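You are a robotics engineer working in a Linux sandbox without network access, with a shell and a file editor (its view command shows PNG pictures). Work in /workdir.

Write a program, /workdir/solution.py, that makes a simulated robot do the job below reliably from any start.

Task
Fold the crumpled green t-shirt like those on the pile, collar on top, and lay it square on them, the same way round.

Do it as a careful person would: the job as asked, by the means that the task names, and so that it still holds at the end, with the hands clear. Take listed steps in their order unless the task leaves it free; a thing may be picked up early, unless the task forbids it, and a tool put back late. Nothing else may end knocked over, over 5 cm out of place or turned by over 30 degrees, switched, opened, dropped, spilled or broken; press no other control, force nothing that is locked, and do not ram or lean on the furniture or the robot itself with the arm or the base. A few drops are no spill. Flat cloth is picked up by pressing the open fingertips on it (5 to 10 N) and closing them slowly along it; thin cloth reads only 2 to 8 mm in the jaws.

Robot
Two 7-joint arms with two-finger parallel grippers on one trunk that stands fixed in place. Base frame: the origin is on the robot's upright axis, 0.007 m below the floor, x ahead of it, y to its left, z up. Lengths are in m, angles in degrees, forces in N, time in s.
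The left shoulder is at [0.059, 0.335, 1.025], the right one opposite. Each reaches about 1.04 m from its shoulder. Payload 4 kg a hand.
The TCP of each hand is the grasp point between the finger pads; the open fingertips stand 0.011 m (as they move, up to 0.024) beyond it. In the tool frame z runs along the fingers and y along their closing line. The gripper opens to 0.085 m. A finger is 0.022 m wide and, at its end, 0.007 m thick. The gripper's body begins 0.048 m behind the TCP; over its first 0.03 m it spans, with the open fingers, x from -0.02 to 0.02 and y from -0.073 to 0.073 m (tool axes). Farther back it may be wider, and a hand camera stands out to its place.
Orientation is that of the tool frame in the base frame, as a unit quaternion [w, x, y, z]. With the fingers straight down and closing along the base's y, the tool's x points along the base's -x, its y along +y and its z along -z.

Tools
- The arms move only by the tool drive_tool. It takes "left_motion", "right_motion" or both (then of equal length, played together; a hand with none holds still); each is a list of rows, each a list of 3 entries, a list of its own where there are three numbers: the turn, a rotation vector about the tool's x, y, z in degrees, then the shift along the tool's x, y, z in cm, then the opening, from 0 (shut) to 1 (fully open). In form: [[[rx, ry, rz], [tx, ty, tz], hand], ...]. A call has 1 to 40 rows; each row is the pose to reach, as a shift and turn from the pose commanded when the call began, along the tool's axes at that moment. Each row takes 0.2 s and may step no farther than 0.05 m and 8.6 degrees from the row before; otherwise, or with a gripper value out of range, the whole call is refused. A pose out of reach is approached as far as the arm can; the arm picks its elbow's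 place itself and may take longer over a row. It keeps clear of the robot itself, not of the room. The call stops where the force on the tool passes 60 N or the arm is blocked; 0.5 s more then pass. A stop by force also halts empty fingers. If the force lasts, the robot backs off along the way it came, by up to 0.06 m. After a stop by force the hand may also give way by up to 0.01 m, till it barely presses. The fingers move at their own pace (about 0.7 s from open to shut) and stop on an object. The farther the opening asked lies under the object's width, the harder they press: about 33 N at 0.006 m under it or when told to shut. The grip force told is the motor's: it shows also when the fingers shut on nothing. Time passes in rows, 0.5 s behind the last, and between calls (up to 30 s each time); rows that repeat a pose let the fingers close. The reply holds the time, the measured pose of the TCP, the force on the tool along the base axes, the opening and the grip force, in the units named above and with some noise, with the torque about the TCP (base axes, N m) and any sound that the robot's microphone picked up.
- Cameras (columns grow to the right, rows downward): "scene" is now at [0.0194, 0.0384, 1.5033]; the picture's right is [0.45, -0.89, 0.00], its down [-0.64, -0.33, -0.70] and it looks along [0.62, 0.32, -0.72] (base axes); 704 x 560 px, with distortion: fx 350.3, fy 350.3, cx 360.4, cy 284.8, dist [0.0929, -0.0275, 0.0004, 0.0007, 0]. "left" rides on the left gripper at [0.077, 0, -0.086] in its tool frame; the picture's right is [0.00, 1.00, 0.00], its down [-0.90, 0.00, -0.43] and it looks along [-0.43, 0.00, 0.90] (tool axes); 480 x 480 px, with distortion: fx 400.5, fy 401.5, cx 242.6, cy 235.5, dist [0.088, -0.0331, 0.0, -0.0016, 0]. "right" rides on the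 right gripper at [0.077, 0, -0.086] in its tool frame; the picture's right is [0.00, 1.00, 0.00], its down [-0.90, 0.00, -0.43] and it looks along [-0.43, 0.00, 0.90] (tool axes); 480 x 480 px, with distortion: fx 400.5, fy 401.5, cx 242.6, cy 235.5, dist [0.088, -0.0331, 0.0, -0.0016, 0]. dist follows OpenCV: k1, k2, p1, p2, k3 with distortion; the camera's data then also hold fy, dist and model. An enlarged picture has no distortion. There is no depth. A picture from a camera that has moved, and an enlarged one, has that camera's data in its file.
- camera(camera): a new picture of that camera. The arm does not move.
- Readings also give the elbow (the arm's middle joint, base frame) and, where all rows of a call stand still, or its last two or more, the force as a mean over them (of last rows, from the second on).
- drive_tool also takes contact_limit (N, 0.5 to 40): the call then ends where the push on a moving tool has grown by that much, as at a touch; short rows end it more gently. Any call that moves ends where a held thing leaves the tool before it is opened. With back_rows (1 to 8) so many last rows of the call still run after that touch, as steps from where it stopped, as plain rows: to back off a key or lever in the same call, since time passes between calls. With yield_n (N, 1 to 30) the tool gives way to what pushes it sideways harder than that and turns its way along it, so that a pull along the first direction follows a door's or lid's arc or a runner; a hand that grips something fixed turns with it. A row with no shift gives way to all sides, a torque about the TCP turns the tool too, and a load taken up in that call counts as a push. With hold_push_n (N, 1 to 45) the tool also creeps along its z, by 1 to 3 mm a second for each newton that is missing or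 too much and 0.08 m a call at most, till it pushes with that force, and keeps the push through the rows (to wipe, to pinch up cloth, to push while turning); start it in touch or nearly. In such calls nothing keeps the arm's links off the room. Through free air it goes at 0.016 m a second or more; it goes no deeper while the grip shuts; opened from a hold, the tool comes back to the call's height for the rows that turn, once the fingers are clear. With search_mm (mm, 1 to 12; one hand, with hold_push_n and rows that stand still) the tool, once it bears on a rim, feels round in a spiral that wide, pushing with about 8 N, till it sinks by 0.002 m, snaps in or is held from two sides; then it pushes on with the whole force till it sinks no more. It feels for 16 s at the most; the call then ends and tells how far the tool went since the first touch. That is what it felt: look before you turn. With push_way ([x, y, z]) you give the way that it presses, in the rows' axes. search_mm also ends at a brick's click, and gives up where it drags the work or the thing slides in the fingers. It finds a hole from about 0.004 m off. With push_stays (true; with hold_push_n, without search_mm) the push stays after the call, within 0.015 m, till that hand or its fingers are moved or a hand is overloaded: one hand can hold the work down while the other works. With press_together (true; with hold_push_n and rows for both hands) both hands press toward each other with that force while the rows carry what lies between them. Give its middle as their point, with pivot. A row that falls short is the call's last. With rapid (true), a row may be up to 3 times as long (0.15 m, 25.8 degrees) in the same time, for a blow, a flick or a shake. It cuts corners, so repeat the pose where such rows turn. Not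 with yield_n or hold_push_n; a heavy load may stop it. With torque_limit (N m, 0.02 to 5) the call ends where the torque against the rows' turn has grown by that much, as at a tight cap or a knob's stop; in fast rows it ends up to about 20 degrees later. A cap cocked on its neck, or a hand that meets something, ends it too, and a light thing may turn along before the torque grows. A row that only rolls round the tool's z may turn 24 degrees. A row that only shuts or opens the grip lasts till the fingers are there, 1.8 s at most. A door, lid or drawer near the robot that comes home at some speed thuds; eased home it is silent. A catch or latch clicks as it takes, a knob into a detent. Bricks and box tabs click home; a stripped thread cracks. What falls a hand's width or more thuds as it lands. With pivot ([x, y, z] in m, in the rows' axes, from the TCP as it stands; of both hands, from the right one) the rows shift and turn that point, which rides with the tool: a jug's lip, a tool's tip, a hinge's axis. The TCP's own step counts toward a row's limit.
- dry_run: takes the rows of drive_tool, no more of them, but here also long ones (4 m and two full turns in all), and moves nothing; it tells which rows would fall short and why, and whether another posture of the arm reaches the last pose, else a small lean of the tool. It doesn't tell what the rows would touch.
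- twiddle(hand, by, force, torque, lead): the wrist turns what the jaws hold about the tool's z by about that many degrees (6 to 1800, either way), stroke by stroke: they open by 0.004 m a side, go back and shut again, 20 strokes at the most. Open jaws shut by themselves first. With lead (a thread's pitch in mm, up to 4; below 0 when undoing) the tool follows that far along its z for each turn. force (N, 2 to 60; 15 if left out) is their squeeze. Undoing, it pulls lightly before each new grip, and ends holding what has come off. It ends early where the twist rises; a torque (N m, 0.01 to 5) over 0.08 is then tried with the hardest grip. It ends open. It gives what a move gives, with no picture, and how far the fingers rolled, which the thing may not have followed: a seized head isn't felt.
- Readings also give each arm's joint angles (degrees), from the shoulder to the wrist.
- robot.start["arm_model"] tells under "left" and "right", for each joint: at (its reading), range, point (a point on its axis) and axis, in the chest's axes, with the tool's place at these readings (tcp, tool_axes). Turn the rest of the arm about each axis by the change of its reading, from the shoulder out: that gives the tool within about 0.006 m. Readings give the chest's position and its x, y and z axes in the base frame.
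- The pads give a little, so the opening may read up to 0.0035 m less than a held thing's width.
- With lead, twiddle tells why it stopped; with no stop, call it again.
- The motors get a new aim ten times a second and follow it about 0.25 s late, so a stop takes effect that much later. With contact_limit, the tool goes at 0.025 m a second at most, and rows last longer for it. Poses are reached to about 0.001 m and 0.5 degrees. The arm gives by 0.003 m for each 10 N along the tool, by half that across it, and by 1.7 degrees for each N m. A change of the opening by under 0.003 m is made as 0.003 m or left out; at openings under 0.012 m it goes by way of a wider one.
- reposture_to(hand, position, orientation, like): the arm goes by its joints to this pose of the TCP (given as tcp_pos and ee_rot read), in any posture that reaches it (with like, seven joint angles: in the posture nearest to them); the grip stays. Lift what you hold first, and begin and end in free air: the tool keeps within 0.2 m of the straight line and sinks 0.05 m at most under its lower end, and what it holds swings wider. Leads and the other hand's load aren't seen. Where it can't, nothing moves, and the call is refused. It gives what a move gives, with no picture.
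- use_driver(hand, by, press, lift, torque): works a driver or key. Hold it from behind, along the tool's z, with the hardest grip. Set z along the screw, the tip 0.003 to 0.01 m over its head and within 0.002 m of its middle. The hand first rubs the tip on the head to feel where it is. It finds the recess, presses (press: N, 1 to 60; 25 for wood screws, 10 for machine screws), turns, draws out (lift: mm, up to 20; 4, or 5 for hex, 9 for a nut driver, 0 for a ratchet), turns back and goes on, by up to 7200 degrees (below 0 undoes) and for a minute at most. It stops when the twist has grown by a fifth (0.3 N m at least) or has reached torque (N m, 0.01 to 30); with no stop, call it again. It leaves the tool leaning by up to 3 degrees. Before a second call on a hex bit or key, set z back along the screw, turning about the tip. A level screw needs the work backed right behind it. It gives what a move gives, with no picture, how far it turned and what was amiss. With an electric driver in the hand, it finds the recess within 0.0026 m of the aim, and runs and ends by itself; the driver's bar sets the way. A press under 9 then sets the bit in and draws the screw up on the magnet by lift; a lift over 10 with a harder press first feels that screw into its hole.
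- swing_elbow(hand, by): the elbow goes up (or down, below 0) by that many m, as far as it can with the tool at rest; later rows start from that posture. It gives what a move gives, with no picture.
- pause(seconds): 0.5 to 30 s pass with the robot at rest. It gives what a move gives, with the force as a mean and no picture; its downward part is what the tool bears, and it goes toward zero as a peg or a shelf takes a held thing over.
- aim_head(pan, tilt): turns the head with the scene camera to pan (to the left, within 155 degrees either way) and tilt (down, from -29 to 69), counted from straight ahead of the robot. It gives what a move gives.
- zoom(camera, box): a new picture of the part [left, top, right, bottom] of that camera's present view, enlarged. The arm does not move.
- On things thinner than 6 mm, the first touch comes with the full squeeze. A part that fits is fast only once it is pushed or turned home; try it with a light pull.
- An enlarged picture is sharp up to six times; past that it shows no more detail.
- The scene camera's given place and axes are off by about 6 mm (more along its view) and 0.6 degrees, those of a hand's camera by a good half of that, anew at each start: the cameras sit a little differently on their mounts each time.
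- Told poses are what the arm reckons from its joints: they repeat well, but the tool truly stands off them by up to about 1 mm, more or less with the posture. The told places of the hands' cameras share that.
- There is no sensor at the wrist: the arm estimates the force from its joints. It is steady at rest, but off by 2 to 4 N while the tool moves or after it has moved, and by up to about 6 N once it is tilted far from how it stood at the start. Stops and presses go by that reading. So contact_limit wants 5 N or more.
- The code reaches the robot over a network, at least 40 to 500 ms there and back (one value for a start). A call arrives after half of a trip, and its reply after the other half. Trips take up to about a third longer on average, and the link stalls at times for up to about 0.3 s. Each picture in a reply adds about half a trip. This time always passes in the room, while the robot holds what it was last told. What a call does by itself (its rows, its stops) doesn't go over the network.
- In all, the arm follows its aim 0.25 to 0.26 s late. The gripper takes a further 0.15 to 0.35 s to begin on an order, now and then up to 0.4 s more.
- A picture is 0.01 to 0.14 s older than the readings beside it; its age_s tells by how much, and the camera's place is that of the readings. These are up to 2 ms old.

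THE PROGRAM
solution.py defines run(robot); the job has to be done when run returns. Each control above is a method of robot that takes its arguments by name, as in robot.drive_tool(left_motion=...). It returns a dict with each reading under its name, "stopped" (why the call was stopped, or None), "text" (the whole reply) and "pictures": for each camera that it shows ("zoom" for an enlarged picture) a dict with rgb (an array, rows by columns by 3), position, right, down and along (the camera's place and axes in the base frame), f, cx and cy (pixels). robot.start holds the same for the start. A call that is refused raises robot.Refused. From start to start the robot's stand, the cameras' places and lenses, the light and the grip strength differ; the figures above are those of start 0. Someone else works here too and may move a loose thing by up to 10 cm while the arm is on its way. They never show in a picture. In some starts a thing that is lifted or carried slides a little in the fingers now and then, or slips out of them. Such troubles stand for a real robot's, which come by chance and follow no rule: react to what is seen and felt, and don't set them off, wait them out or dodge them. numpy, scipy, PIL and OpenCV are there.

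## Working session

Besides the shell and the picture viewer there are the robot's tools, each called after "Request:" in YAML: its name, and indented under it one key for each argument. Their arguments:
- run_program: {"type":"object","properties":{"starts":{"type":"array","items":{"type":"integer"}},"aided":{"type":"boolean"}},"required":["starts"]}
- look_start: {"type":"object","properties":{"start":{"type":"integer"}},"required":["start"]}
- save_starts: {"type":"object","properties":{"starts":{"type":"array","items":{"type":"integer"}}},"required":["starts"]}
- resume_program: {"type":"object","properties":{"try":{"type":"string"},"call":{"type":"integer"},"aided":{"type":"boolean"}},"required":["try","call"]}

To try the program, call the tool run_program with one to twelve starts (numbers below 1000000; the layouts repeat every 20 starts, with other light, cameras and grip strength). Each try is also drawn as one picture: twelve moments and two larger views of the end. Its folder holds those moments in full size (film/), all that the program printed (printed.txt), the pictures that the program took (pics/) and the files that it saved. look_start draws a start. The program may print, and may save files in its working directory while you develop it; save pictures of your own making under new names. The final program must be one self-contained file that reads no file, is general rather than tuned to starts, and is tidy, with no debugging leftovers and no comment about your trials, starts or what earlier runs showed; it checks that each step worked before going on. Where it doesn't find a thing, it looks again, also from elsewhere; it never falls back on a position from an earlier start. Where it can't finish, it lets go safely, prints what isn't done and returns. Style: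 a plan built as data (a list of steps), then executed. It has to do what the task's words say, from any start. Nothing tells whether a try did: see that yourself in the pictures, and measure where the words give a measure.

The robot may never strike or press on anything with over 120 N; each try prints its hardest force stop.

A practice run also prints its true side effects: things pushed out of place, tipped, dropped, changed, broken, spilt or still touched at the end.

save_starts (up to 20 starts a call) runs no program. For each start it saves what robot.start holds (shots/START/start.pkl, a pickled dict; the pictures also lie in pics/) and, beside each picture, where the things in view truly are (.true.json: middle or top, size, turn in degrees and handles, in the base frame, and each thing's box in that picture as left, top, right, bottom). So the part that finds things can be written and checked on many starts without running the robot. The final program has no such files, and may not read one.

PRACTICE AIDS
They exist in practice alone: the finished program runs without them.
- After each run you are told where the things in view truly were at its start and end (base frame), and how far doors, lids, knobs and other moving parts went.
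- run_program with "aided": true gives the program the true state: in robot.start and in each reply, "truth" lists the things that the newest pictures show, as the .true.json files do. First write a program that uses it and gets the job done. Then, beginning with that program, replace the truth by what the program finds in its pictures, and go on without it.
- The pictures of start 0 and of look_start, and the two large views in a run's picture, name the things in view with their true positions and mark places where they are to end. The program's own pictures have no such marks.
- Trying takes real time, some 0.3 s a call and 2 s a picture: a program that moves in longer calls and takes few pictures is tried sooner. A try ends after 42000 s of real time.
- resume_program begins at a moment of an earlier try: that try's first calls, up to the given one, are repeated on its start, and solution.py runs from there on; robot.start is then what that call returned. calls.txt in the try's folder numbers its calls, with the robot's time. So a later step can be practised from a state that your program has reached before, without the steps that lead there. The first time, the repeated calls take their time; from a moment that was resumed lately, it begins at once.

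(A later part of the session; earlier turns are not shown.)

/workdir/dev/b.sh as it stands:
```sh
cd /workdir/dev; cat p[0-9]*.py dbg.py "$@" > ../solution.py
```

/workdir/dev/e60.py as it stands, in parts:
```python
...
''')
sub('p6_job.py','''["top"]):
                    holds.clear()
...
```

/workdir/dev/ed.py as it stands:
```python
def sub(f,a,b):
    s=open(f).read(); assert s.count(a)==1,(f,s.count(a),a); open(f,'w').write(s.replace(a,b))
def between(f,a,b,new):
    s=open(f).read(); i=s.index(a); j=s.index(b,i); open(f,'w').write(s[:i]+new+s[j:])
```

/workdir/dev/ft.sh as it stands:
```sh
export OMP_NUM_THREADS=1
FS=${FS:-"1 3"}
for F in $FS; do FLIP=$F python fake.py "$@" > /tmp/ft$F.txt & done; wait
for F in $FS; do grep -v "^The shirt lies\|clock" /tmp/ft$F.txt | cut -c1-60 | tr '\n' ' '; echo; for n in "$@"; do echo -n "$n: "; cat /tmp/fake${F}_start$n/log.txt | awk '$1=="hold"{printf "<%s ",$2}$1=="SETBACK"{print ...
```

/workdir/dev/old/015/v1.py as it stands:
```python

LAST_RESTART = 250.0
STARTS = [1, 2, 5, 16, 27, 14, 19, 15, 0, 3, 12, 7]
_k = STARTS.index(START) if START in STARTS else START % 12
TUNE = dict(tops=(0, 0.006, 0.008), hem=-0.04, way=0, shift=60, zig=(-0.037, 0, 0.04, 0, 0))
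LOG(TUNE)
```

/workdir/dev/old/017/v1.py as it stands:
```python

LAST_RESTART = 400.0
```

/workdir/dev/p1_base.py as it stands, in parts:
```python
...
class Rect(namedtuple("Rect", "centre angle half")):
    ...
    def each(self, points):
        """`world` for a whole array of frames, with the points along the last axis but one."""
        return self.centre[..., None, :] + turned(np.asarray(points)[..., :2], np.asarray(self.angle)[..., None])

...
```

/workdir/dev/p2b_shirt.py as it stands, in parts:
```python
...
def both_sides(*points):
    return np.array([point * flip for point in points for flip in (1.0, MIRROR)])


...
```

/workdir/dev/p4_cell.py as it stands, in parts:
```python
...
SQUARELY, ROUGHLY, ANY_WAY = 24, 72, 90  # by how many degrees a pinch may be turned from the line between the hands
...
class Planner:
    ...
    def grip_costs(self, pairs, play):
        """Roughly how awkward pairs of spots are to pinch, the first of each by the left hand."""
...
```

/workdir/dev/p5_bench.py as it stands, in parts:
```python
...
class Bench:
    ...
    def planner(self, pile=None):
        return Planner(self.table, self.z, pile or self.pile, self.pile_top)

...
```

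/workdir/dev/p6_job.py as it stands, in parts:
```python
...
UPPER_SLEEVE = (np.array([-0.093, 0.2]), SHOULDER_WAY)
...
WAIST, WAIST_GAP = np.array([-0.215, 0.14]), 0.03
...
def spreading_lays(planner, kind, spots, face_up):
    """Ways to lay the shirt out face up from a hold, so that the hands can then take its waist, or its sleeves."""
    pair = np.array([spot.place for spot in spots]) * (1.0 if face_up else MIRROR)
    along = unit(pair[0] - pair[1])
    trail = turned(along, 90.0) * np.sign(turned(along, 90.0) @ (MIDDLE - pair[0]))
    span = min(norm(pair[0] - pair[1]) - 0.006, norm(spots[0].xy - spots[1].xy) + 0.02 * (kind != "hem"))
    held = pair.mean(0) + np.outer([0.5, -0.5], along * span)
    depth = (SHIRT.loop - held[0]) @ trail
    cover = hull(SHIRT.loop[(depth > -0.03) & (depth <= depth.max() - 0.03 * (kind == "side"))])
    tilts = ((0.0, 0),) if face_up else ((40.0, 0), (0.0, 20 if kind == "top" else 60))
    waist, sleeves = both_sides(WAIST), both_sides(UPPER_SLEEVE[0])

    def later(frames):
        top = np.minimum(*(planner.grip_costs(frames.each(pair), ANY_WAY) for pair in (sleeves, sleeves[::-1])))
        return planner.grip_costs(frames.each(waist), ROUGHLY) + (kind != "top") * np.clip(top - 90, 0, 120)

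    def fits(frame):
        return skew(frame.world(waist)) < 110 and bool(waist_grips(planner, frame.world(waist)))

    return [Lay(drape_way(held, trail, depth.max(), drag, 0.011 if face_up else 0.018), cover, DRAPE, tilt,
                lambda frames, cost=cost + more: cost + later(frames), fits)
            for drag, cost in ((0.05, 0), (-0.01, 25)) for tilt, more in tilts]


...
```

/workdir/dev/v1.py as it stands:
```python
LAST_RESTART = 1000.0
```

```bash
cd /workdir/dev; sed -n '/^def fit_stack/,$p' p2_vision.py; cat p2b_shirt.py
```

```text
def fit_stack(view, loop, z_foot, z_top):
    """The rectangle of a stack of shirts, with x toward the collars, from its silhouette as mapped at z_top."""
    facing = np.sum(normals(loop, 4) * unit(view.eye[:2] - loop), -1) > 0
    edge = view.relevel(loop, z_top, np.where(facing, z_foot + 0.011, z_top - 0.016))
    first = bounding_rect(edge)
    x = optimize.least_squares(lambda x: Rect(x[:2], 100 * x[2], x[3:]).depth(edge),
                               np.r_[first.centre, first.angle / 100, first.half], loss="cauchy", f_scale=0.002).x
    core = Rect(x[:2], 100 * x[2], x[3:])
    low, high = np.percentile(core.local(edge), [0.5, 99.5], axis=0)
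    turns = [Rect(core.world((low + high) / 2), wrap(core.angle + 90 * k), (high - low)[::(-1) ** k] / 2)
             for k in range(4)]

    def notch(rect):
        along, across = rect.local(edge).T
        return rect.half[0] - np.mean(along[(along > 0) & (np.abs(across) < 0.025)])

    return max((rect for rect in turns if rect.half[0] >= rect.half[1]), key=notch)


def track_stack(view, loop, z_foot, z_top, stack):
    """Where a stack of known size has got to, and by how much its silhouette misses that."""
    def misfit(x):
        edges = view.relevel(loop[:, None], z_top, np.linspace(z_foot + 0.008, x[3], 12))
        return Rect(x[:2], 100 * x[2], stack.half - 0.004).depth(edges).max(1)

    middle = view.relevel(loop.mean(0), z_top, (z_foot + z_top) / 2)
    guesses = [np.r_[middle, (stack.angle + turn) / 100, z_top - 0.015] for turn in range(-75, 76, 30)]
    play = np.array([0.08, 0.08, 0.4, 0.035])
    fit = min((optimize.least_squares(misfit, guess, bounds=(guess - play, guess + play), loss="cauchy", f_scale=0.005)
               for guess in guesses), key=lambda fit: fit.cost * (1 + abs(fit.x[2] - stack.angle / 100)))
    return Rect(fit.x[:2], way_round(100 * fit.x[2], stack.angle), stack.half), np.median(np.abs(fit.fun))


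def relief(views, grid, levels):
    """For each cell, the level at which the grain of the cloth agrees best between views from along a line."""
    line = unit(grid.pixels(views[-1].eye) - grid.pixels(views[0].eye))

    def grain(view, z):
        light = cv2.GaussianBlur(np.log(np.float32(view.from_above(grid, z)).sum(-1) + 8), (0, 0), 1.4)
        slope = np.stack(np.gradient(light)[::-1], -1) @ line
        return slope / np.sqrt(cv2.GaussianBlur(slope ** 2, (0, 0), 3) + 1e-5)

    discord = [cv2.GaussianBlur(np.var([grain(view, z) for view in views], 0), (0, 0), 8) for z in levels]
    return levels[cv2.medianBlur(np.uint8(np.argmin(discord, 0)), 15)]


class Sight(namedtuple("Sight", "view grid image mask outline z")):
    """The shirt as seen on the table, whose top is at height z."""

    def lettering(self):
        return find_lettering(self.grid, self.image, self.mask)

    def gaps(self, xy):
        """How far points lie from the outline."""
        return cKDTree(self.outline).query(xy)[0]

    def covers(self, xy):
        return self.grid.read(np.float32(self.grid.filled(self.outline)), xy) > 0.5

    def inward(self, point, depth):
        """A spot that far inside the cloth from a point of its outline."""
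        cloth = self.grid.points()[self.mask]
        return point + depth * unit(cloth[norm(cloth - point) < 0.05].mean(0) - point)

    def bulges(self):
        """How far each point of the outline stands out from those around it."""
        chord = (np.roll(self.outline, 8, 0) + np.roll(self.outline, -8, 0)) / 2
        return np.sum((self.outline - chord) * normals(self.outline, 8), -1)

    def plumb_outline(self, radius):
        """The outline as it would be from straight above, for edges that are rounded with that radius."""
        facing, ray = normals(self.outline, 4), at(self.outline, self.z) - self.view.eye
        slant = np.sum(ray[:, :2] * facing, -1) / -ray[:, 2]
        return self.outline - facing * (radius * (slant + np.hypot(1, slant) - 1) - CLOTH * slant)[:, None]


def find_cloth(view, grid, z, *hidden):
    """The largest piece of green cloth on a surface at height z, outside the `hidden` loops; None if there is none."""
    image = view.from_above(grid, z + CLOTH)
    found = patches(green_mask(image) & ~grid.filled(*hidden), 0.012 / grid.cell ** 2)
    return Sight(view, grid, image, found[0], grid.outline(found[0]), z) if found else None


class Scan:
    """A stack of shirts in three views from above; z is the height at which it was felt before it had a load."""

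    def __init__(self, views, stack, z):
        self.views, self.z = views, z
        self.inner, self.outer = (Grid(stack._replace(half=stack.half + more), 0.001) for more in (-0.02, 0.07))
        self.heights = relief(views, self.inner, z + np.arange(-0.026, 0.07, 0.002))

    def cloth(self, view, height):
        sight = find_cloth(view, self.outer, self.z + height - CLOTH)
        if sight is None:
            raise Setback("the pile is not where it was")
        return sight

    def chest(self, height):
        """The frame of the print on top, which lies that much higher than z."""
        lettering = self.cloth(self.views[1], height).lettering()
        if not shows_whole(lettering):
            raise Setback("the print does not show whole on top of the pile")
        return lettering.frame

    def collar(self, height):
        sight = self.cloth(self.views[1], height)
        middle = find_collar(sight.grid, sight.image, sight.mask, self.chest(height).centre)
        if middle is None:
            raise Setback("the collar does not show on top of the pile")
        return middle

    def shadows(self, height, collar):
        """The area of the sharp shadows on top, apart from those of the neck's opening."""
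        sight, places = self.cloth(self.views[1], height), self.outer.points()
        light = cv2.GaussianBlur(np.log(np.float32(sight.image[..., 1]) + 4), (0, 0), 1.2)
        shade = cv2.morphologyEx(np.minimum(light, np.median(light[sight.mask])), cv2.MORPH_BLACKHAT, disc(9))
        top = Rect(self.chest(height).centre, self.outer.rect.angle, np.array([0.085, 0.08]))
        inside = morph(self.outer.filled(sight.outline), cv2.MORPH_ERODE, 10) & (top.depth(places) > 0)
        return np.sum((shade > 0.22) & inside & (norm(places - collar) > 0.04)) * self.outer.cell ** 2

    def extent(self, frame):
        """For the four sides of a frame: how far out the cloth's edge mostly lies, and how far its farthest point."""
        sides = []
        for angle in frame.angle + np.arange(0.0, 360, 90):
            view = max(self.views, key=lambda view: view.eye[:2] @ toward(angle))
            ahead, aside = turned(self.cloth(view, 3 * CLOTH).outline - frame.centre, -angle).T
            sides.append((np.median(ahead[(ahead > 0) & (np.abs(aside) < 0.075)]), ahead.max()))
        return np.transpose(sides)


# ---------------------------------------------------------------- the shirt's shape

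# The flat shirt in its own frame: x toward the collar, 0 at the two points of the neck.
NECK, SLEEVE, CUFF, ARMPIT, HEM = np.array([[0.0, 0.054], [-0.123, 0.248], [-0.204, 0.189],
                                            [-0.197, 0.153], [-0.43, 0.157]])
MIRROR = np.array([1.0, -1.0])
HALF_PATTERN = np.array([[-0.021, 0.01], [-0.014, 0.034], NECK, [-0.022, 0.086], SLEEVE, CUFF, ARMPIT, HEM])
PATTERN = np.vstack([HALF_PATTERN, HALF_PATTERN[::-1] * MIRROR])
CHEST, MIDDLE = np.array([[-0.118, 0.0], [-0.22, 0.0]])

Match = namedtuple("Match", "frame score")


class Pattern:
    """An outline that can be looked for in what is seen, also where only a part of it lies open."""

    def __init__(self, polygon, corners):
        self.loop = resample(polygon, 0.004)
        self.normals = normals(self.loop, 3)
        self.grid = Grid(Rect(np.array([-0.2, 0.0]), 0.0, np.array([0.4, 0.4])), 0.004)
        self.nearest = cKDTree(self.loop).query(self.grid.points())[1]
        self.flanks = (cKDTree(self.loop).query(corners)[1][:, None, None]
                       + np.array([[-1], [1]]) * np.array([3, 5, 7])) % len(self.loop)

    def compare(self, points, facing, slack):
        """For points in the pattern's frame: how far outside they lie, its normal, and their agreement."""
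        cell = np.clip(np.int32(self.grid.pixels(points) + 0.5), 0, self.grid.shape[0] - 1)
        index = self.nearest[cell[..., 1], cell[..., 0]]
        away, normal = points - self.loop[index], self.normals[index]
        agree = np.exp(-0.5 * (norm(away) / slack) ** 2 + 8 * (np.sum(facing * normal, -1) - 1))
        return np.sum(away * normal, -1), normal, agree

    def settle(self, points, facing, centres, angles, weights=1.0):
        """Moves trial frames till the edges that agree with the pattern lie on it."""
        for slack in (0.016, 0.012, 0.009, 0.007):
            own = turned(points - centres[:, None], -angles[:, None])
            outside, normal, agree = self.compare(own, turned(facing, -angles[:, None]), slack)
            agree = agree * weights + 1e-9
            pivot = np.sum(own * agree[..., None], 1) / agree.sum(1)[:, None]
            lever = np.sum(turned(own - pivot[:, None], 90.0) * normal, -1) / 0.1
            slopes = np.concatenate([normal, lever[..., None]], -1)
            weighted = np.swapaxes(slopes * agree[..., None], 1, 2)
            step = np.linalg.solve(weighted @ slopes + 0.3 * np.eye(3), weighted @ outside[..., None])[..., 0]
            turn = np.degrees(step[:, 2] / 0.1)
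            centres = centres + turned(pivot + step[:, :2] - turned(pivot, turn), angles)
            angles = angles + turn
        return centres, angles

    def find(self, outline, expected=None):
        """The frame in which most of the outline, and of its corners, is the pattern's; the score is in m."""
        points, facing = outline[::2], normals(outline, 3)[::2]
        own, own_facing = self.loop[::2], self.normals[::2]
        differences = bearing(facing)[:, None] - bearing(own_facing)
        low, cell, size = points.mean(0) - 0.48, 0.012, 80
        centres, angles = [], np.arange(0.0, 360.0, 4.0)
        for angle in angles:
            i, j = np.nonzero(np.abs(wrap(differences - angle)) < 14)
            cells = np.clip(np.int32((points[i] - turned(own[j], angle) - low) / cell + 0.5), 0, size - 1)
            votes = np.bincount(cells @ [size, 1], minlength=size * size).reshape(size, size)
            votes = cv2.GaussianBlur(np.float32(votes), (3, 3), 0.7)
            peaks = votes * (votes >= cv2.dilate(votes, np.ones((5, 5))))
            centres += [low + cell * np.array(divmod(k, size)) for k in np.argpartition(-peaks.ravel(), 3)[:3]]
        centres, angles = self.settle(points, facing, np.array(centres), np.repeat(angles, 3))
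        outside, _, agree = self.compare(turned(points - centres[:, None], -angles[:, None]),
                                         turned(facing, -angles[:, None]), 0.007)
        flanks = centres[:, None, None, None] + turned(self.loop[self.flanks], angles[:, None, None, None])
        gaps, index = cKDTree(outline).query(flanks)
        alike = np.sum(normals(outline, 3)[index] * turned(self.normals[self.flanks], angles[:, None, None, None]), -1)
        corners = np.exp(-0.5 * (gaps / 0.009) ** 2 + 6 * (alike - 1)).mean(-1).min(-1).sum(-1)
        scores = 0.008 * (agree.sum(1) - np.clip((outside - 0.012) / 0.05, 0, 1).sum(1)) + 0.1 * corners
        if expected is not None:
            astray = norm(centres + turned(MIDDLE, angles) - expected.world(MIDDLE))
            scores = scores + 0.2 * (astray < 0.08) * (np.abs(wrap(angles - expected.angle)) < 20)
        best = np.argmax(scores)
        return Match(Rect(centres[best], wrap(angles[best]), None), scores[best])

    def near(self, outline, frame, spot, reach=0.08):
        """The frame that fits the outline best around one spot of the pattern."""
        weights = np.exp(-0.5 * (norm(frame.local(outline) - spot) / reach) ** 2)
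        centres, angles = self.settle(outline, normals(outline, 3), frame.centre[None], np.array([frame.angle]),
                                      weights)
        return Rect(centres[0], angles[0], None)


def both_sides(*points):
    return np.array([point * flip for point in points for flip in (1.0, MIRROR)])


SHIRT = Pattern(PATTERN, both_sides(NECK, SLEEVE, CUFF, ARMPIT, HEM))
```

```bash
cd /workdir/dev; sh b.sh v1.py; ls ../shots | tr '\n' ' '; time FS="0 1 2 3" sh ft.sh 6106 6102 6101 6107 6100 6119 6115 2>&1 | cut -c1-330
```

```text
0 1 10 1009 101 1010 1011 1012 102 103 104 105 106 107 108 11 12 13 14 15 16 17 18 19 2 20 2000 2001 2002 2003 2004 2005 2006 2007 2008 2009 2010 2011 2012 2013 2014 2015 2016 2017 2018 2019 21 22 23 27 3 34 36 4 47 5 5000 5001 5002 5003 5004 5005 5006 5007 5008 5009 5010 5011 5012 5013 5014 5015 5016 5017 5018 5019 5020 5021 5022 5023 5024 5025 5026 5027 5028 5029 5030 5031 5032 5033 5034 5035 5036 5037 5038 5039 6 6102 6106 6119 7 8 9 Traceback (most recent call last):
  File "/workdir/dev/fake.py", line 88, in <module>
    for n in sys.argv[1:]: play(n)
                           ~~~~^^^
  File "/workdir/dev/fake.py", line 34, in play
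    f = Fake(int(n)); B = g['Bench']; g['DUMP'] = lambda *a: None; g['MOST_SETBACKS'] = 0
  File "/workdir/dev/fake.py", line 7, in __init__
    s.start = pickle.load(open(f'/workdir/shots/{n}/start.pkl', 'rb')); s.st = {k: v for k, v in s.start.items() if k != 'pictures'}; s.st['text'] = ''
                          ~~~~^^^^^^^^^^^^^^^^^^^^^^^^^^^^^^^^^^^^^^^
FileNotFoundError: [Errno 2] No such file or directory: '/workdir/shots/6101/start.pkl'
Traceback (most recent call last):
  File "/workdir/dev/fake.py", line 88, in <module>
    for n in sys.argv[1:]: play(n)
                           ~~~~^^^
  File "/workdir/dev/fake.py", line 34, in play
    f = Fake(int(n)); B = g['Bench']; g['DUMP'] = lambda *a: None; g['MOST_SETBACKS'] = 0
  File "/workdir/dev/fake.py", line 7, in __init__
    s.start = pickle.load(open(f'/workdir/shots/{n}/start.pkl', 'rb')); s.st = {k: v for k, v in s.start.items() if k != 'pictures'}; s.st['text'] = ''
                          ~~~~^^^^^^^^^^^^^^^^^^^^^^^^^^^^^^^^^^^^^^^
FileNotFoundError: [Errno 2] No such file or directory: '/workdir/shots/6101/start.pkl'
Traceback (most recent call last):
  File "/workdir/dev/fake.py", line 88, in <module>
    for n in sys.argv[1:]: play(n)
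                           ~~~~^^^
  File "/workdir/dev/fake.py", line 34, in play
    f = Fake(int(n)); B = g['Bench']; g['DUMP'] = lambda *a: None; g['MOST_SETBACKS'] = 0
  File "/workdir/dev/fake.py", line 7, in __init__
    s.start = pickle.load(open(f'/workdir/shots/{n}/start.pkl', 'rb')); s.st = {k: v for k, v in s.start.items() if k != 'pictures'}; s.st['text'] = ''
                          ~~~~^^^^^^^^^^^^^^^^^^^^^^^^^^^^^^^^^^^^^^^
FileNotFoundError: [Errno 2] No such file or directory: '/workdir/shots/6101/start.pkl'
Traceback (most recent call last):
  File "/workdir/dev/fake.py", line 88, in <module>
    for n in sys.argv[1:]: play(n)
                           ~~~~^^^
  File "/workdir/dev/fake.py", line 34, in play
    f = Fake(int(n)); B = g['Bench']; g['DUMP'] = lambda *a: None; g['MOST_SETBACKS'] = 0
  File "/workdir/dev/fake.py", line 7, in __init__
    s.start = pickle.load(open(f'/workdir/shots/{n}/start.pkl', 'rb')); s.st = {k: v for k, v in s.start.items() if k != 'pictures'}; s.st['text'] = ''
                          ~~~~^^^^^^^^^^^^^^^^^^^^^^^^^^^^^^^^^^^^^^^
FileNotFoundError: [Errno 2] No such file or directory: '/workdir/shots/6101/start.pkl'
Stopped, since the shirt does not lie flat on the pile. Not  Stopped, since the shirt does not lie flat on the pile. Not  
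cat: /tmp/fake0_start6107/log.txt: No such file or directory
cat: /tmp/fake0_start6100/log.txt: No such file or directory
cat: /tmp/fake0_start6115/log.txt: No such file or directory
6106: #0 c100 sk-8 g0 T0 t0 @-57 | <top #0 c111 sk-24 g12 T40 t1 @-73 | #0 c217 sk48 g24 T25 t6 @-1 | @2 | LF c93 g34 sw2 T25 s1 -0.224] SB push 0 lean short 0.152 push 0 lean short 0.034 
6102: #0 c38 sk0 g0 T0 t0 @2 | <top #0 c41 sk0 g0 T40 t0 @2 | #0 c145 sk-40 g15 T25 t4 @-38 | @2 | LF c110 g36 sw40 T25 s-1 0.026] SB push 0 lean short 0.401 
6101: 
6107: 
6100: 
6119: #0 c89 sk8 g0 T0 t0 @4 | <top #0 c172 sk8 g21 T40 t1 @4 | #0 c234 sk-16 g77 T25 t9 @-20 | @2 | LF c134 g62 sw22 T25 s-1 -0.174] SB push 0 lean short 0.203 push 0 lean short 0.121 push 0 lean short 0.051 
6115: 
Stopped, since the shirt does not lie flat on the pile. Not  Stopped, since the shirt does not lie flat on the pile. Not  
cat: /tmp/fake1_start6107/log.txt: No such file or directory
cat: /tmp/fake1_start6100/log.txt: No such file or directory
cat: /tmp/fake1_start6115/log.txt: No such file or directory
6106: #0 c100 sk-8 g0 T0 t0 @-57 | <top #0 c106 sk-24 g9 T40 t1 @-73 | #0 c217 sk48 g24 T25 t4 @-1 | @2 | LF c93 g34 sw2 T25 s1 -0.224] SB push 0 lean short 0.152 push 0 lean short 0.034 
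6102: #0 c38 sk0 g0 T0 t0 @2 | <top #0 c44 sk0 g3 T40 t1 @2 | #0 c145 sk-40 g15 T25 t3 @-38 | @2 | LF c110 g36 sw40 T25 s-1 0.026] SB push 0 lean short 0.401 
6101: 
6107: 
6100: 
6119: #0 c89 sk8 g0 T0 t1 @4 | <top #0 c157 sk8 g6 T40 t1 @4 | #0 c234 sk-16 g77 T25 t12 @-20 | @2 | LF c134 g62 sw22 T25 s-1 -0.174] SB push 0 lean short 0.203 push 0 lean short 0.121 push 0 lean short 0.051 
6115: 
Stopped, since the shirt does not lie flat on the pile. Not  Stopped, since the hands cannot carry the shirt on from wher 
cat: /tmp/fake2_start6107/log.txt: No such file or directory
cat: /tmp/fake2_start6100/log.txt: No such file or directory
cat: /tmp/fake2_start6115/log.txt: No such file or directory
6106: #0 c100 sk-8 g0 T0 t0 @-57 | <top t6 <side #18 c344 sk-8 g54 T0 t1 @-130 | <top #0 c141 sk-24 g42 T0 t1 @-73 | #0 c218 sk48 g25 T25 t5 @-1 | @2 | LF c93 g34 sw2 T25 s1 -0.224] SB push 0 lean short 0.152 push 0 lean short 0.034 
6102: #0 c38 sk0 g0 T0 t0 @2 | <top #22 c267 sk72 g0 T0 t1 @-106 | t0 SB 
6101: 
6107: 
6100: 
6119: #0 c89 sk8 g0 T0 t0 @4 | <top #34 c411 sk104 g21 T0 t4 @-80 | #0 c246 sk-24 g88 T25 t10 @-28 | SB 
6115: 
Stopped, since the shirt does not lie flat on the pile. Not  Stopped, since the hands cannot carry the shirt on from wher 
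cat: /tmp/fake3_start6107/log.txt: No such file or directory
cat: /tmp/fake3_start6100/log.txt: No such file or directory
cat: /tmp/fake3_start6115/log.txt: No such file or directory
6106: #0 c100 sk-8 g0 T0 t0 @-57 | <top t2 <side #3 c449 sk-48 g15 T0 t1 @-23 | <top t0 #0 c308 sk48 g124 T25 t6 @-1 | @2 | LF c102 g35 sw2 T25 s1 -0.273] SB push 0 lean short 0.101 
6102: #0 c38 sk0 g0 T0 t0 @2 | <top #46 c305 sk-80 g3 T0 t3 @102 | t0 SB 
6101: 
6107: 
6100: 
6119: #0 c89 sk8 g0 T0 t1 @4 | <top t5 <side #0 c345 sk0 g40 T0 t1 @69 | <top t0 #0 c253 sk-16 g92 T25 t11 @-20 | @2 | LF c134 g62 sw22 T25 s-1 -0.174] SB push 0 lean short 0.203 push 0 lean short 0.121 push 0 lean short 0.051 
6115: 
real	0m28.482s
user	0m53.680s
sys	0m1.244s
```

```bash
cd /workdir/dev; nproc; sed -i "s/g\['MOST_SETBACKS'\] = 0/g['MOST_SETBACKS'] = int(os.environ.get('MS', 0)); g['PLAN'][:] = g['PLAN'][:int(os.environ.get('NS', 99))]/" fake.py; cat > ft2.sh <<'EOF'
export OMP_NUM_THREADS=1 OPENBLAS_NUM_THREADS=1
FS=${FS:-"2 3"}
for F in $FS; do for n in "$@"; do echo $F $n; done; done | xargs -P 4 -L1 sh -c 'FLIP=$0 python fake.py $1 > /tmp/ft$0_$1.txt 2>&1'
for n in "$@"; do for F in $FS; do echo -n "$n/$F: "; cat /tmp/fake${F}_start$n/log.txt | awk '$1=="hold"{printf "<%s ",$2}$1=="STEP"&&$3=="its"{printf "HALF "}$1=="SETBACK"{printf "SB "}$1=="at"{printf "@%s | ",$2}$1=="plan"&&$2=="time"{printf "t%.0f ",$3;next}$1=="plan"{printf "#%s sk%d g%s ",$2,$6,$NF}$1=="last"{l=sprintf("LF c%s sw%s",$4,$8)}$1=="Traceback"{printf "CRASH "}END{printf "%s",l}' | cut -c1-300; echo; done; done | grep .
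EOF
time MS=2 NS=5 sh ft2.sh $(seq 2000 2019) 5030
```

```text
2
2000/2: #0 sk0 g0 t0 @-48 | <top t7 <side #19 sk-8 g51 t0 @-129 | <top #0 sk-24 g40 t0 @-72 | HALF #0 sk48 g25 t5 @0 | LF c92 sw1
2000/3: #0 sk0 g0 t0 @-48 | <top t2 <side #16 sk-24 g21 t2 @2 | <top t0 HALF #0 sk48 g121 t5 @0 | LF c101 sw2
2001/2: #0 sk0 g0 t0 @2 | <top #18 sk88 g3 t2 @-90 | HALF #0 sk-32 g96 t4 @-30 | LF c111 sw31
2001/3: #0 sk0 g0 t0 @2 | <top #50 sk-80 g3 t4 @102 | HALF #0 sk-32 g106 t4 @-30 | LF c111 sw31
2002/2: #0 sk0 g0 t0 @2 | <top #18 sk96 g0 t1 @-82 | HALF #0 sk-40 g82 t4 @-38 | LF c108 sw40
2002/3: #0 sk0 g0 t0 @2 | <top #47 sk-80 g3 t3 @102 | HALF t0 SB <top #30 sk-80 g43 t3 @102 | HALF t0 SB #0 sk0 g0 t0 @2 | <top #0 sk0 g3 t1 @2 | HALF #0 sk-32 g15 t4 @-30 | LF c107 sw32
2003/2: #0 sk-8 g0 t0 @-59 | <top t5 <side t0 #0 sk-8 g0 t0 @-59 | <top #0 sk-24 g12 t2 @-75 | HALF #0 sk40 g27 t4 @-11 | LF c106 sw12
2003/3: #0 sk-8 g0 t0 @-59 | <top t4 <side #0 sk-48 g15 t1 @-25 | <top t0 HALF #0 sk48 g133 t4 @-3 | LF c106 sw4
2004/2: #0 sk-16 g0 t0 @-64 | <top t4 <side t0 #0 sk-16 g0 t0 @-64 | <top #0 sk-24 g6 t1 @-72 | HALF #0 sk48 g27 t5 @0 | LF c93 sw2
2004/3: #0 sk-16 g0 t0 @-64 | <top t3 <side #0 sk-48 g9 t1 @-22 | <top t0 HALF #0 sk48 g124 t5 @0 | LF c101 sw1
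2005/2: #0 sk0 g0 t0 @-0 | <top #20 sk104 g3 t2 @-76 | HALF #0 sk-32 g72 t5 @-32 | LF c117 sw34
2005/3: #0 sk0 g0 t0 @-0 | <top #53 sk-80 g3 t4 @100 | HALF #0 sk-32 g105 t4 @-32 | LF c117 sw34
2006/2: #0 sk-8 g0 t0 @-57 | <top t6 <side #18 sk-8 g54 t1 @-130 | <top #0 sk-24 g45 t0 @-73 | HALF #0 sk48 g25 t5 @-1 | LF c93 sw2
2006/3: #0 sk-8 g0 t0 @-57 | <top t2 <side #3 sk-48 g15 t1 @-23 | <top t0 HALF #0 sk48 g124 t6 @-1 | LF c101 sw2
2007/2: #0 sk8 g0 t0 @-32 | <top t9 <side t1 #0 sk8 g0 t0 @-32 | <top #0 sk-16 g24 t1 @-56 | HALF #0 sk40 g32 t8 @-0 | LF c85 sw2
2007/3: #0 sk8 g0 t0 @-32 | <top t3 <side t2 #0 sk8 g0 t0 @-32 | <top #0 sk-16 g12 t0 @-56 | HALF #0 sk40 g32 t7 @-0 | LF c85 sw2
2008/2: #0 sk8 g0 t0 @2 | <top #27 sk104 g15 t2 @-82 | HALF #1 sk-32 g97 t6 @-38 | LF c129 sw40
2008/3: #0 sk8 g0 t1 @2 | <top #54 sk-80 g0 t3 @94 | HALF #1 sk40 g106 t8 @34 | LF c96 sw-32
2009/2: #0 sk0 g0 t0 @-5 | <top #34 sk80 g3 t2 @-105 | HALF #0 sk-32 g102 t5 @-37 | LF c108 sw38
2009/3: #0 sk0 g0 t0 @-5 | <top #27 sk-80 g0 t2 @95 | HALF #0 sk40 g102 t4 @35 | LF c106 sw-34
2010/2: #0 sk0 g0 t0 @2 | <top #14 sk96 g3 t1 @-82 | HALF #0 sk-40 g88 t4 @-38 | LF c110 sw39
2010/3: #0 sk0 g0 t1 @2 | <top #35 sk-80 g3 t3 @102 | HALF #0 sk-32 g104 t4 @-30 | LF c109 sw31
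2011/2: #0 sk0 g0 t0 @2 | <top #16 sk96 g3 t1 @-82 | HALF #0 sk-40 g81 t4 @-38 | LF c107 sw40
2011/3: #0 sk0 g0 t0 @2 | <top #28 sk-72 g0 t2 @110 | HALF t0 SB <top #16 sk-72 g27 t2 @110 | HALF t0 SB #0 sk0 g0 t0 @2 | <top #0 sk0 g0 t1 @2 | HALF #0 sk-40 g15 t4 @-38 | LF c107 sw40
2012/2: #0 sk-8 g0 t0 @-59 | <top t4 <side t0 #0 sk-8 g0 t0 @-59 | <top #0 sk-16 g15 t1 @-67 | HALF #0 sk48 g34 t5 @-3 | LF c105 sw5
2012/3: #0 sk-8 g0 t0 @-59 | <top t3 <side #0 sk-48 g18 t1 @-26 | <top t0 HALF #0 sk48 g125 t3 @-3 | LF c105 sw5
2013/2: #0 sk-16 g0 t0 @-64 | <top t5 <side #6 sk-8 g60 t1 @-129 | <top #0 sk-16 g42 t0 @-64 | HALF #0 sk48 g29 t7 @-0 | LF c88 sw2
2013/3: #0 sk-16 g0 t0 @-64 | <top t1 <side #2 sk-40 g6 t1 @-15 | <top t0 HALF #0 sk48 g130 t6 @-0 | LF c97 sw2
2014/2: #0 sk0 g0 t0 @-1 | <top #55 sk104 g3 t6 @-77 | HALF #0 sk-40 g70 t2 @-41 | LF c108 sw42
2014/3: #0 sk0 g0 t0 @-1 | <top t3 <side #0 sk8 g16 t0 @81 | <top #0 sk0 g42 t0 @-1 | HALF #0 sk-40 g15 t4 @-41 | LF c108 sw42
2015/2: #0 sk-8 g0 t0 @-57 | <top t5 <side #24 sk-8 g57 t1 @-131 | <top #0 sk-24 g44 t0 @-73 | HALF #0 sk48 g24 t4 @-1 | LF c93 sw3
2015/3: #0 sk-8 g0 t0 @-57 | <top t3 <side #2 sk-48 g15 t1 @-24 | <top t0 HALF #0 sk48 g124 t5 @-1 | LF c102 sw3
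2016/2: #0 sk8 g0 t0 @-32 | <top t11 <side #55 sk-16 g45 t2 @-130 | <top #0 sk-24 g65 t0 @-64 | HALF #0 sk40 g28 t6 @-0 | LF c103 sw1
2016/3: #0 sk8 g0 t0 @-32 | <top t2 <side #14 sk-32 g33 t2 @1 | <top t0 HALF #0 sk40 g119 t5 @-0 | LF c103 sw1
2017/2: #0 sk-16 g0 t0 @-66 | <top t4 <side t0 #0 sk-16 g0 t0 @-66 | <top #0 sk-24 g6 t2 @-74 | HALF #0 sk48 g27 t5 @-2 | LF c101 sw4
2017/3: #0 sk-16 g0 t0 @-66 | <top t3 <side #1 sk-48 g9 t1 @-25 | <top t0 HALF #0 sk56 g133 t3 @6 | LF c101 sw-4
2018/2: #0 sk0 g0 t0 @-3 | <top #27 sk80 g6 t2 @-103 | HALF #1 sk-8 g105 t4 @-11 | LF c120 sw13
2018/3: #0 sk0 g0 t0 @-3 | <top #42 sk-80 g3 t3 @97 | HALF t0 SB <top #24 sk-80 g43 t1 @97 | HALF t0 SB #0 sk0 g0 t0 @-3 | <top #0 sk0 g3 t1 @-3 | HALF #2 sk-8 g15 t2 @-11 | LF c120 sw13
2019/2: #0 sk8 g0 t0 @4 | <top #33 sk104 g21 t3 @-80 | HALF #0 sk-24 g88 t7 @-28 | LF c130 sw30
2019/3: #0 sk8 g0 t0 @4 | <top t2 <side #0 sk0 g36 t0 @69 | <top t0 HALF #0 sk-16 g92 t4 @-20 | LF c134 sw22
5030/2: #0 sk0 g0 t0 @2 | <top t1 <side t1 #0 sk0 g0 t0 @2 | <top #0 sk0 g45 t1 @2 | HALF #13 sk8 g192 t5 @10 | LF c204 sw-9
5030/3: #0 sk0 g0 t0 @2 | <top t1 <side t0 #0 sk0 g0 t0 @2 | <top #0 sk0 g45 t1 @2 | HALF #13 sk8 g192 t4 @10 | LF c204 sw-9
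real	2m59.043s
user	5m41.101s
sys	0m8.126s
```

```bash
cd /workdir/dev; cat > e61.py <<'EOF'
from ed import *
sub('p6_job.py','''    waist, sleeves = both_sides(WAIST), both_sides(UPPER_SLEEVE[0])
''','''    waist, sleeves = both_sides(WAIST - [0.0, 0.012]), both_sides(UPPER_SLEEVE[0])
''')
sub('p6_job.py','''        top = np.minimum(*(planner.grip_costs(frames.each(pair), ANY_WAY) for pair in (sleeves, sleeves[::-1])))
''','''        top = planner.grip_costs(frames.each(sleeves), ANY_WAY)
''')
EOF
python e61.py; sh b.sh v1.py; time MS=2 NS=5 FS="0 2 3" sh ft2.sh $(seq 2000 2019) 5030
```

```text
2000/0: #0 sk0 g0 t0 @-48 | <top #0 sk-24 g18 t2 @-72 | HALF #0 sk48 g24 t6 @0 | LF c92 sw1
2000/2: #0 sk0 g0 t0 @-48 | <top t9 <side #22 sk-8 g51 t1 @-129 | <top #0 sk-24 g45 t0 @-72 | HALF #0 sk48 g24 t5 @0 | LF c92 sw1
2000/3: #0 sk0 g0 t0 @-48 | <top t1 <side #16 sk-24 g21 t2 @2 | <top t0 HALF #0 sk48 g121 t5 @0 | LF c101 sw2
2001/0: #0 sk0 g0 t0 @2 | <top #0 sk0 g3 t1 @2 | HALF #0 sk-32 g15 t4 @-30 | LF c111 sw31
2001/2: #0 sk0 g0 t0 @2 | <top #8 sk96 g3 t1 @-82 | HALF #0 sk-32 g88 t4 @-30 | LF c111 sw31
2001/3: #0 sk0 g0 t0 @2 | <top #31 sk-80 g3 t2 @102 | HALF #0 sk-32 g106 t4 @-30 | LF c111 sw31
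2002/0: #0 sk0 g0 t0 @2 | <top #0 sk0 g0 t1 @2 | HALF #0 sk-32 g15 t3 @-30 | LF c107 sw32
2002/2: #0 sk0 g0 t1 @2 | <top #13 sk96 g0 t1 @-82 | HALF #0 sk-40 g82 t4 @-38 | LF c108 sw40
2002/3: #0 sk0 g0 t0 @2 | <top #20 sk-72 g3 t2 @110 | HALF t0 SB <top #8 sk-72 g30 t1 @110 | HALF t0 SB #0 sk0 g0 t0 @2 | <top #0 sk0 g3 t1 @2 | HALF #0 sk-32 g15 t4 @-30 | LF c107 sw32
2003/0: #0 sk-8 g0 t0 @-59 | <top #0 sk-16 g12 t1 @-67 | HALF #0 sk40 g34 t3 @-11 | LF c106 sw12
2003/2: #0 sk-8 g0 t0 @-59 | <top t6 <side t0 #0 sk-8 g0 t0 @-59 | <top #0 sk-16 g12 t1 @-67 | HALF #0 sk40 g34 t5 @-11 | LF c106 sw12
2003/3: #0 sk-8 g0 t0 @-59 | <top t3 <side #0 sk-48 g15 t1 @-25 | <top t0 HALF #0 sk48 g124 t5 @-3 | LF c106 sw4
2004/0: #0 sk-16 g0 t0 @-64 | <top #0 sk-24 g6 t2 @-72 | HALF #0 sk48 g27 t6 @0 | LF c93 sw2
2004/2: #0 sk-16 g0 t0 @-64 | <top t4 <side t0 #0 sk-16 g0 t0 @-64 | <top #0 sk-24 g6 t1 @-72 | HALF #0 sk48 g27 t6 @0 | LF c93 sw2
2004/3: #0 sk-16 g0 t0 @-64 | <top t3 <side #0 sk-40 g9 t1 @-14 | <top t0 HALF #0 sk48 g133 t6 @0 | LF c101 sw1
2005/0: #0 sk0 g0 t1 @-0 | <top #0 sk0 g3 t1 @-0 | HALF #0 sk-32 g15 t4 @-32 | LF c117 sw34
2005/2: #0 sk0 g0 t0 @-0 | <top #20 sk104 g3 t1 @-76 | HALF #0 sk-32 g72 t4 @-32 | LF c117 sw34
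2005/3: #0 sk0 g0 t0 @-0 | <top #50 sk-80 g3 t3 @100 | HALF #0 sk-32 g105 t3 @-32 | LF c117 sw34
2006/0: #0 sk-8 g0 t0 @-57 | <top #0 sk-24 g12 t1 @-73 | HALF #0 sk48 g24 t5 @-1 | LF c93 sw2
2006/2: #0 sk-8 g0 t0 @-57 | <top t7 <side #20 sk-8 g54 t1 @-130 | <top #0 sk-24 g45 t0 @-73 | HALF #0 sk48 g24 t5 @-1 | LF c93 sw2
2006/3: #0 sk-8 g0 t0 @-57 | <top t2 <side #2 sk-48 g15 t1 @-23 | <top t0 HALF #0 sk48 g124 t5 @-1 | LF c101 sw2
2007/0: #0 sk8 g0 t0 @-32 | <top #1 sk-24 g24 t1 @-64 | HALF #0 sk40 g25 t8 @-0 | LF c85 sw2
2007/2: #0 sk8 g0 t0 @-32 | <top t11 <side t1 #0 sk8 g0 t0 @-32 | <top #1 sk-24 g24 t1 @-64 | HALF #0 sk40 g25 t7 @-0 | LF c85 sw2
2007/3: #0 sk8 g0 t0 @-32 | <top t3 <side #51 sk-16 g37 t1 @17 | <top t0 HALF t0 SB #0 sk8 g0 t0 @-32 | <top #0 sk-16 g12 t1 @-56 | HALF #0 sk40 g32 t9 @-0 | LF c85 sw2
2008/0: #0 sk8 g0 t0 @2 | <top #0 sk8 g15 t1 @2 | HALF #2 sk40 g62 t8 @34 | LF c96 sw-32
2008/2: #0 sk8 g0 t1 @2 | <top #14 sk104 g15 t2 @-82 | HALF #1 sk-32 g97 t6 @-38 | LF c129 sw40
2008/3: #0 sk8 g0 t0 @2 | <top #46 sk-80 g0 t3 @94 | HALF #1 sk40 g106 t6 @34 | LF c96 sw-32
2009/0: #0 sk0 g0 t0 @-5 | <top #0 sk0 g3 t1 @-5 | HALF #0 sk-32 g15 t5 @-37 | LF c108 sw38
2009/2: #0 sk0 g0 t0 @-5 | <top #30 sk96 g3 t2 @-89 | HALF #0 sk-32 g88 t4 @-37 | LF c108 sw38
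2009/3: #0 sk0 g0 t0 @-5 | <top #25 sk-80 g0 t2 @95 | HALF #0 sk40 g102 t4 @35 | LF c106 sw-34
2010/0: #0 sk0 g0 t0 @2 | <top #0 sk0 g3 t1 @2 | HALF #0 sk-40 g15 t5 @-38 | LF c110 sw39
2010/2: #0 sk0 g0 t0 @2 | <top #10 sk96 g3 t1 @-82 | HALF #0 sk-40 g88 t4 @-38 | LF c110 sw39
2010/3: #0 sk0 g0 t1 @2 | <top #35 sk-80 g3 t3 @102 | HALF #0 sk-32 g104 t3 @-30 | LF c109 sw31
2011/0: #0 sk0 g0 t0 @2 | <top #0 sk0 g3 t1 @2 | HALF #0 sk-40 g15 t4 @-38 | LF c107 sw40
2011/2: #0 sk0 g0 t0 @2 | <top #10 sk88 g3 t1 @-90 | HALF #0 sk-40 g96 t3 @-38 | LF c107 sw40
2011/3: #0 sk0 g0 t0 @2 | <top #28 sk-72 g0 t3 @110 | HALF t0 SB <top #11 sk-72 g27 t1 @110 | HALF t0 SB #0 sk0 g0 t0 @2 | <top #0 sk0 g0 t1 @2 | HALF #0 sk-40 g15 t4 @-38 | LF c107 sw40
2012/0: #0 sk-8 g0 t0 @-59 | <top #0 sk-16 g15 t1 @-67 | HALF #0 sk48 g34 t4 @-3 | LF c105 sw5
2012/2: #0 sk-8 g0 t0 @-59 | <top t5 <side t0 #0 sk-8 g0 t0 @-59 | <top #0 sk-16 g15 t1 @-67 | HALF #0 sk48 g34 t3 @-3 | LF c105 sw5
2012/3: #0 sk-8 g0 t0 @-59 | <top t2 <side #0 sk-48 g18 t1 @-26 | <top t0 HALF #0 sk48 g125 t5 @-3 | LF c105 sw5
2013/0: #0 sk-16 g0 t0 @-64 | <top #0 sk-24 g3 t1 @-72 | HALF #0 sk48 g22 t5 @-0 | LF c88 sw2
2013/2: #0 sk-16 g0 t0 @-64 | <top t4 <side #6 sk-8 g60 t0 @-129 | <top #0 sk-24 g42 t0 @-72 | HALF #0 sk48 g22 t7 @-0 | LF c88 sw2
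2013/3: #0 sk-16 g0 t1 @-64 | <top t2 <side #2 sk-48 g6 t1 @-23 | <top t0 HALF #0 sk48 g133 t5 @-0 | LF c97 sw2
2014/0: #0 sk0 g0 t0 @-1 | <top #0 sk0 g3 t2 @-1 | HALF #0 sk-40 g15 t4 @-41 | LF c108 sw42
2014/2: #0 sk0 g0 t0 @-1 | <top #40 sk96 g3 t4 @-85 | HALF #0 sk-40 g89 t3 @-41 | LF c108 sw42
2014/3: #0 sk0 g0 t0 @-1 | <top #40 sk-80 g3 t2 @99 | HALF t0 SB <top #24 sk-80 g48 t2 @99 | HALF t0 SB #0 sk0 g0 t0 @-1 | <top #0 sk0 g3 t1 @-1 | HALF #0 sk-40 g15 t4 @-41 | LF c108 sw42
2015/0: #0 sk-8 g0 t1 @-57 | <top #0 sk-24 g12 t1 @-73 | HALF #0 sk48 g24 t4 @-1 | LF c93 sw3
2015/2: #0 sk-8 g0 t0 @-57 | <top t8 <side #31 sk-8 g57 t1 @-131 | <top #0 sk-24 g42 t0 @-73 | HALF #0 sk48 g24 t5 @-1 | LF c93 sw3
2015/3: #0 sk-8 g0 t0 @-57 | <top t2 <side #1 sk-48 g15 t1 @-24 | <top t0 HALF #0 sk48 g133 t5 @-1 | LF c102 sw3
2016/0: #0 sk8 g0 t0 @-32 | <top #0 sk-16 g27 t1 @-56 | HALF #0 sk40 g35 t6 @-0 | LF c103 sw1
2016/2: #0 sk8 g0 t0 @-32 | <top t10 <side t1 #0 sk8 g0 t0 @-32 | <top #0 sk-16 g27 t1 @-56 | HALF #0 sk40 g35 t5 @-0 | LF c103 sw1
2016/3: #0 sk8 g0 t0 @-32 | <top t1 <side #14 sk-32 g33 t2 @1 | <top t0 HALF #0 sk40 g118 t7 @-0 | LF c103 sw1
2017/0: #0 sk-16 g0 t0 @-66 | <top #0 sk-24 g6 t1 @-74 | HALF #0 sk48 g27 t5 @-2 | LF c101 sw4
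2017/2: #0 sk-16 g0 t0 @-66 | <top t3 <side t0 #0 sk-16 g0 t0 @-66 | <top #0 sk-24 g6 t1 @-74 | HALF #0 sk48 g27 t5 @-2 | LF c101 sw4
2017/3: #0 sk-16 g0 t0 @-66 | <top t2 <side #1 sk-48 g9 t0 @-25 | <top t0 HALF #0 sk56 g133 t6 @6 | LF c101 sw-4
2018/0: #0 sk0 g0 t0 @-3 | <top #0 sk0 g6 t1 @-3 | HALF #2 sk-8 g15 t3 @-11 | LF c120 sw13
2018/2: #0 sk0 g0 t0 @-3 | <top #23 sk80 g6 t2 @-103 | HALF t0 SB <top #9 sk80 g46 t1 @-103 | HALF t0 SB #0 sk0 g0 t0 @-3 | <top #0 sk0 g6 t1 @-3 | HALF #2 sk-8 g15 t4 @-11 | LF c120 sw13
2018/3: #0 sk0 g0 t0 @-3 | <top #19 sk-72 g3 t2 @105 | HALF t0 SB <top #11 sk-72 g28 t0 @105 | HALF t0 SB #0 sk0 g0 t0 @-3 | <top #0 sk0 g3 t1 @-3 | HALF #2 sk-8 g15 t3 @-11 | LF c120 sw13
2019/0: #0 sk8 g0 t0 @4 | <top #0 sk8 g21 t1 @4 | HALF #0 sk-16 g74 t7 @-20 | LF c134 sw22
2019/2: #0 sk8 g0 t0 @4 | <top #30 sk104 g21 t3 @-80 | HALF #0 sk-24 g88 t6 @-28 | LF c130 sw30
2019/3: #0 sk8 g0 t0 @4 | <top t2 <side #0 sk0 g36 t0 @69 | <top t0 HALF #0 sk-16 g92 t6 @-20 | LF c134 sw22
5030/0: #0 sk0 g0 t0 @2 | <top #0 sk0 g45 t1 @2 | HALF #13 sk8 g192 t6 @10 | LF c204 sw-9
5030/2: #0 sk0 g0 t0 @2 | <top t1 <side t1 #0 sk0 g0 t0 @2 | <top #0 sk0 g45 t0 @2 | HALF #13 sk8 g192 t6 @10 | LF c204 sw-9
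5030/3: #0 sk0 g0 t0 @2 | <top t1 <side t0 #0 sk0 g0 t0 @2 | <top #0 sk0 g45 t0 @2 | HALF #13 sk8 g192 t3 @10 | LF c204 sw-9
real	4m4.805s
user	7m43.390s
sys	0m11.813s
```

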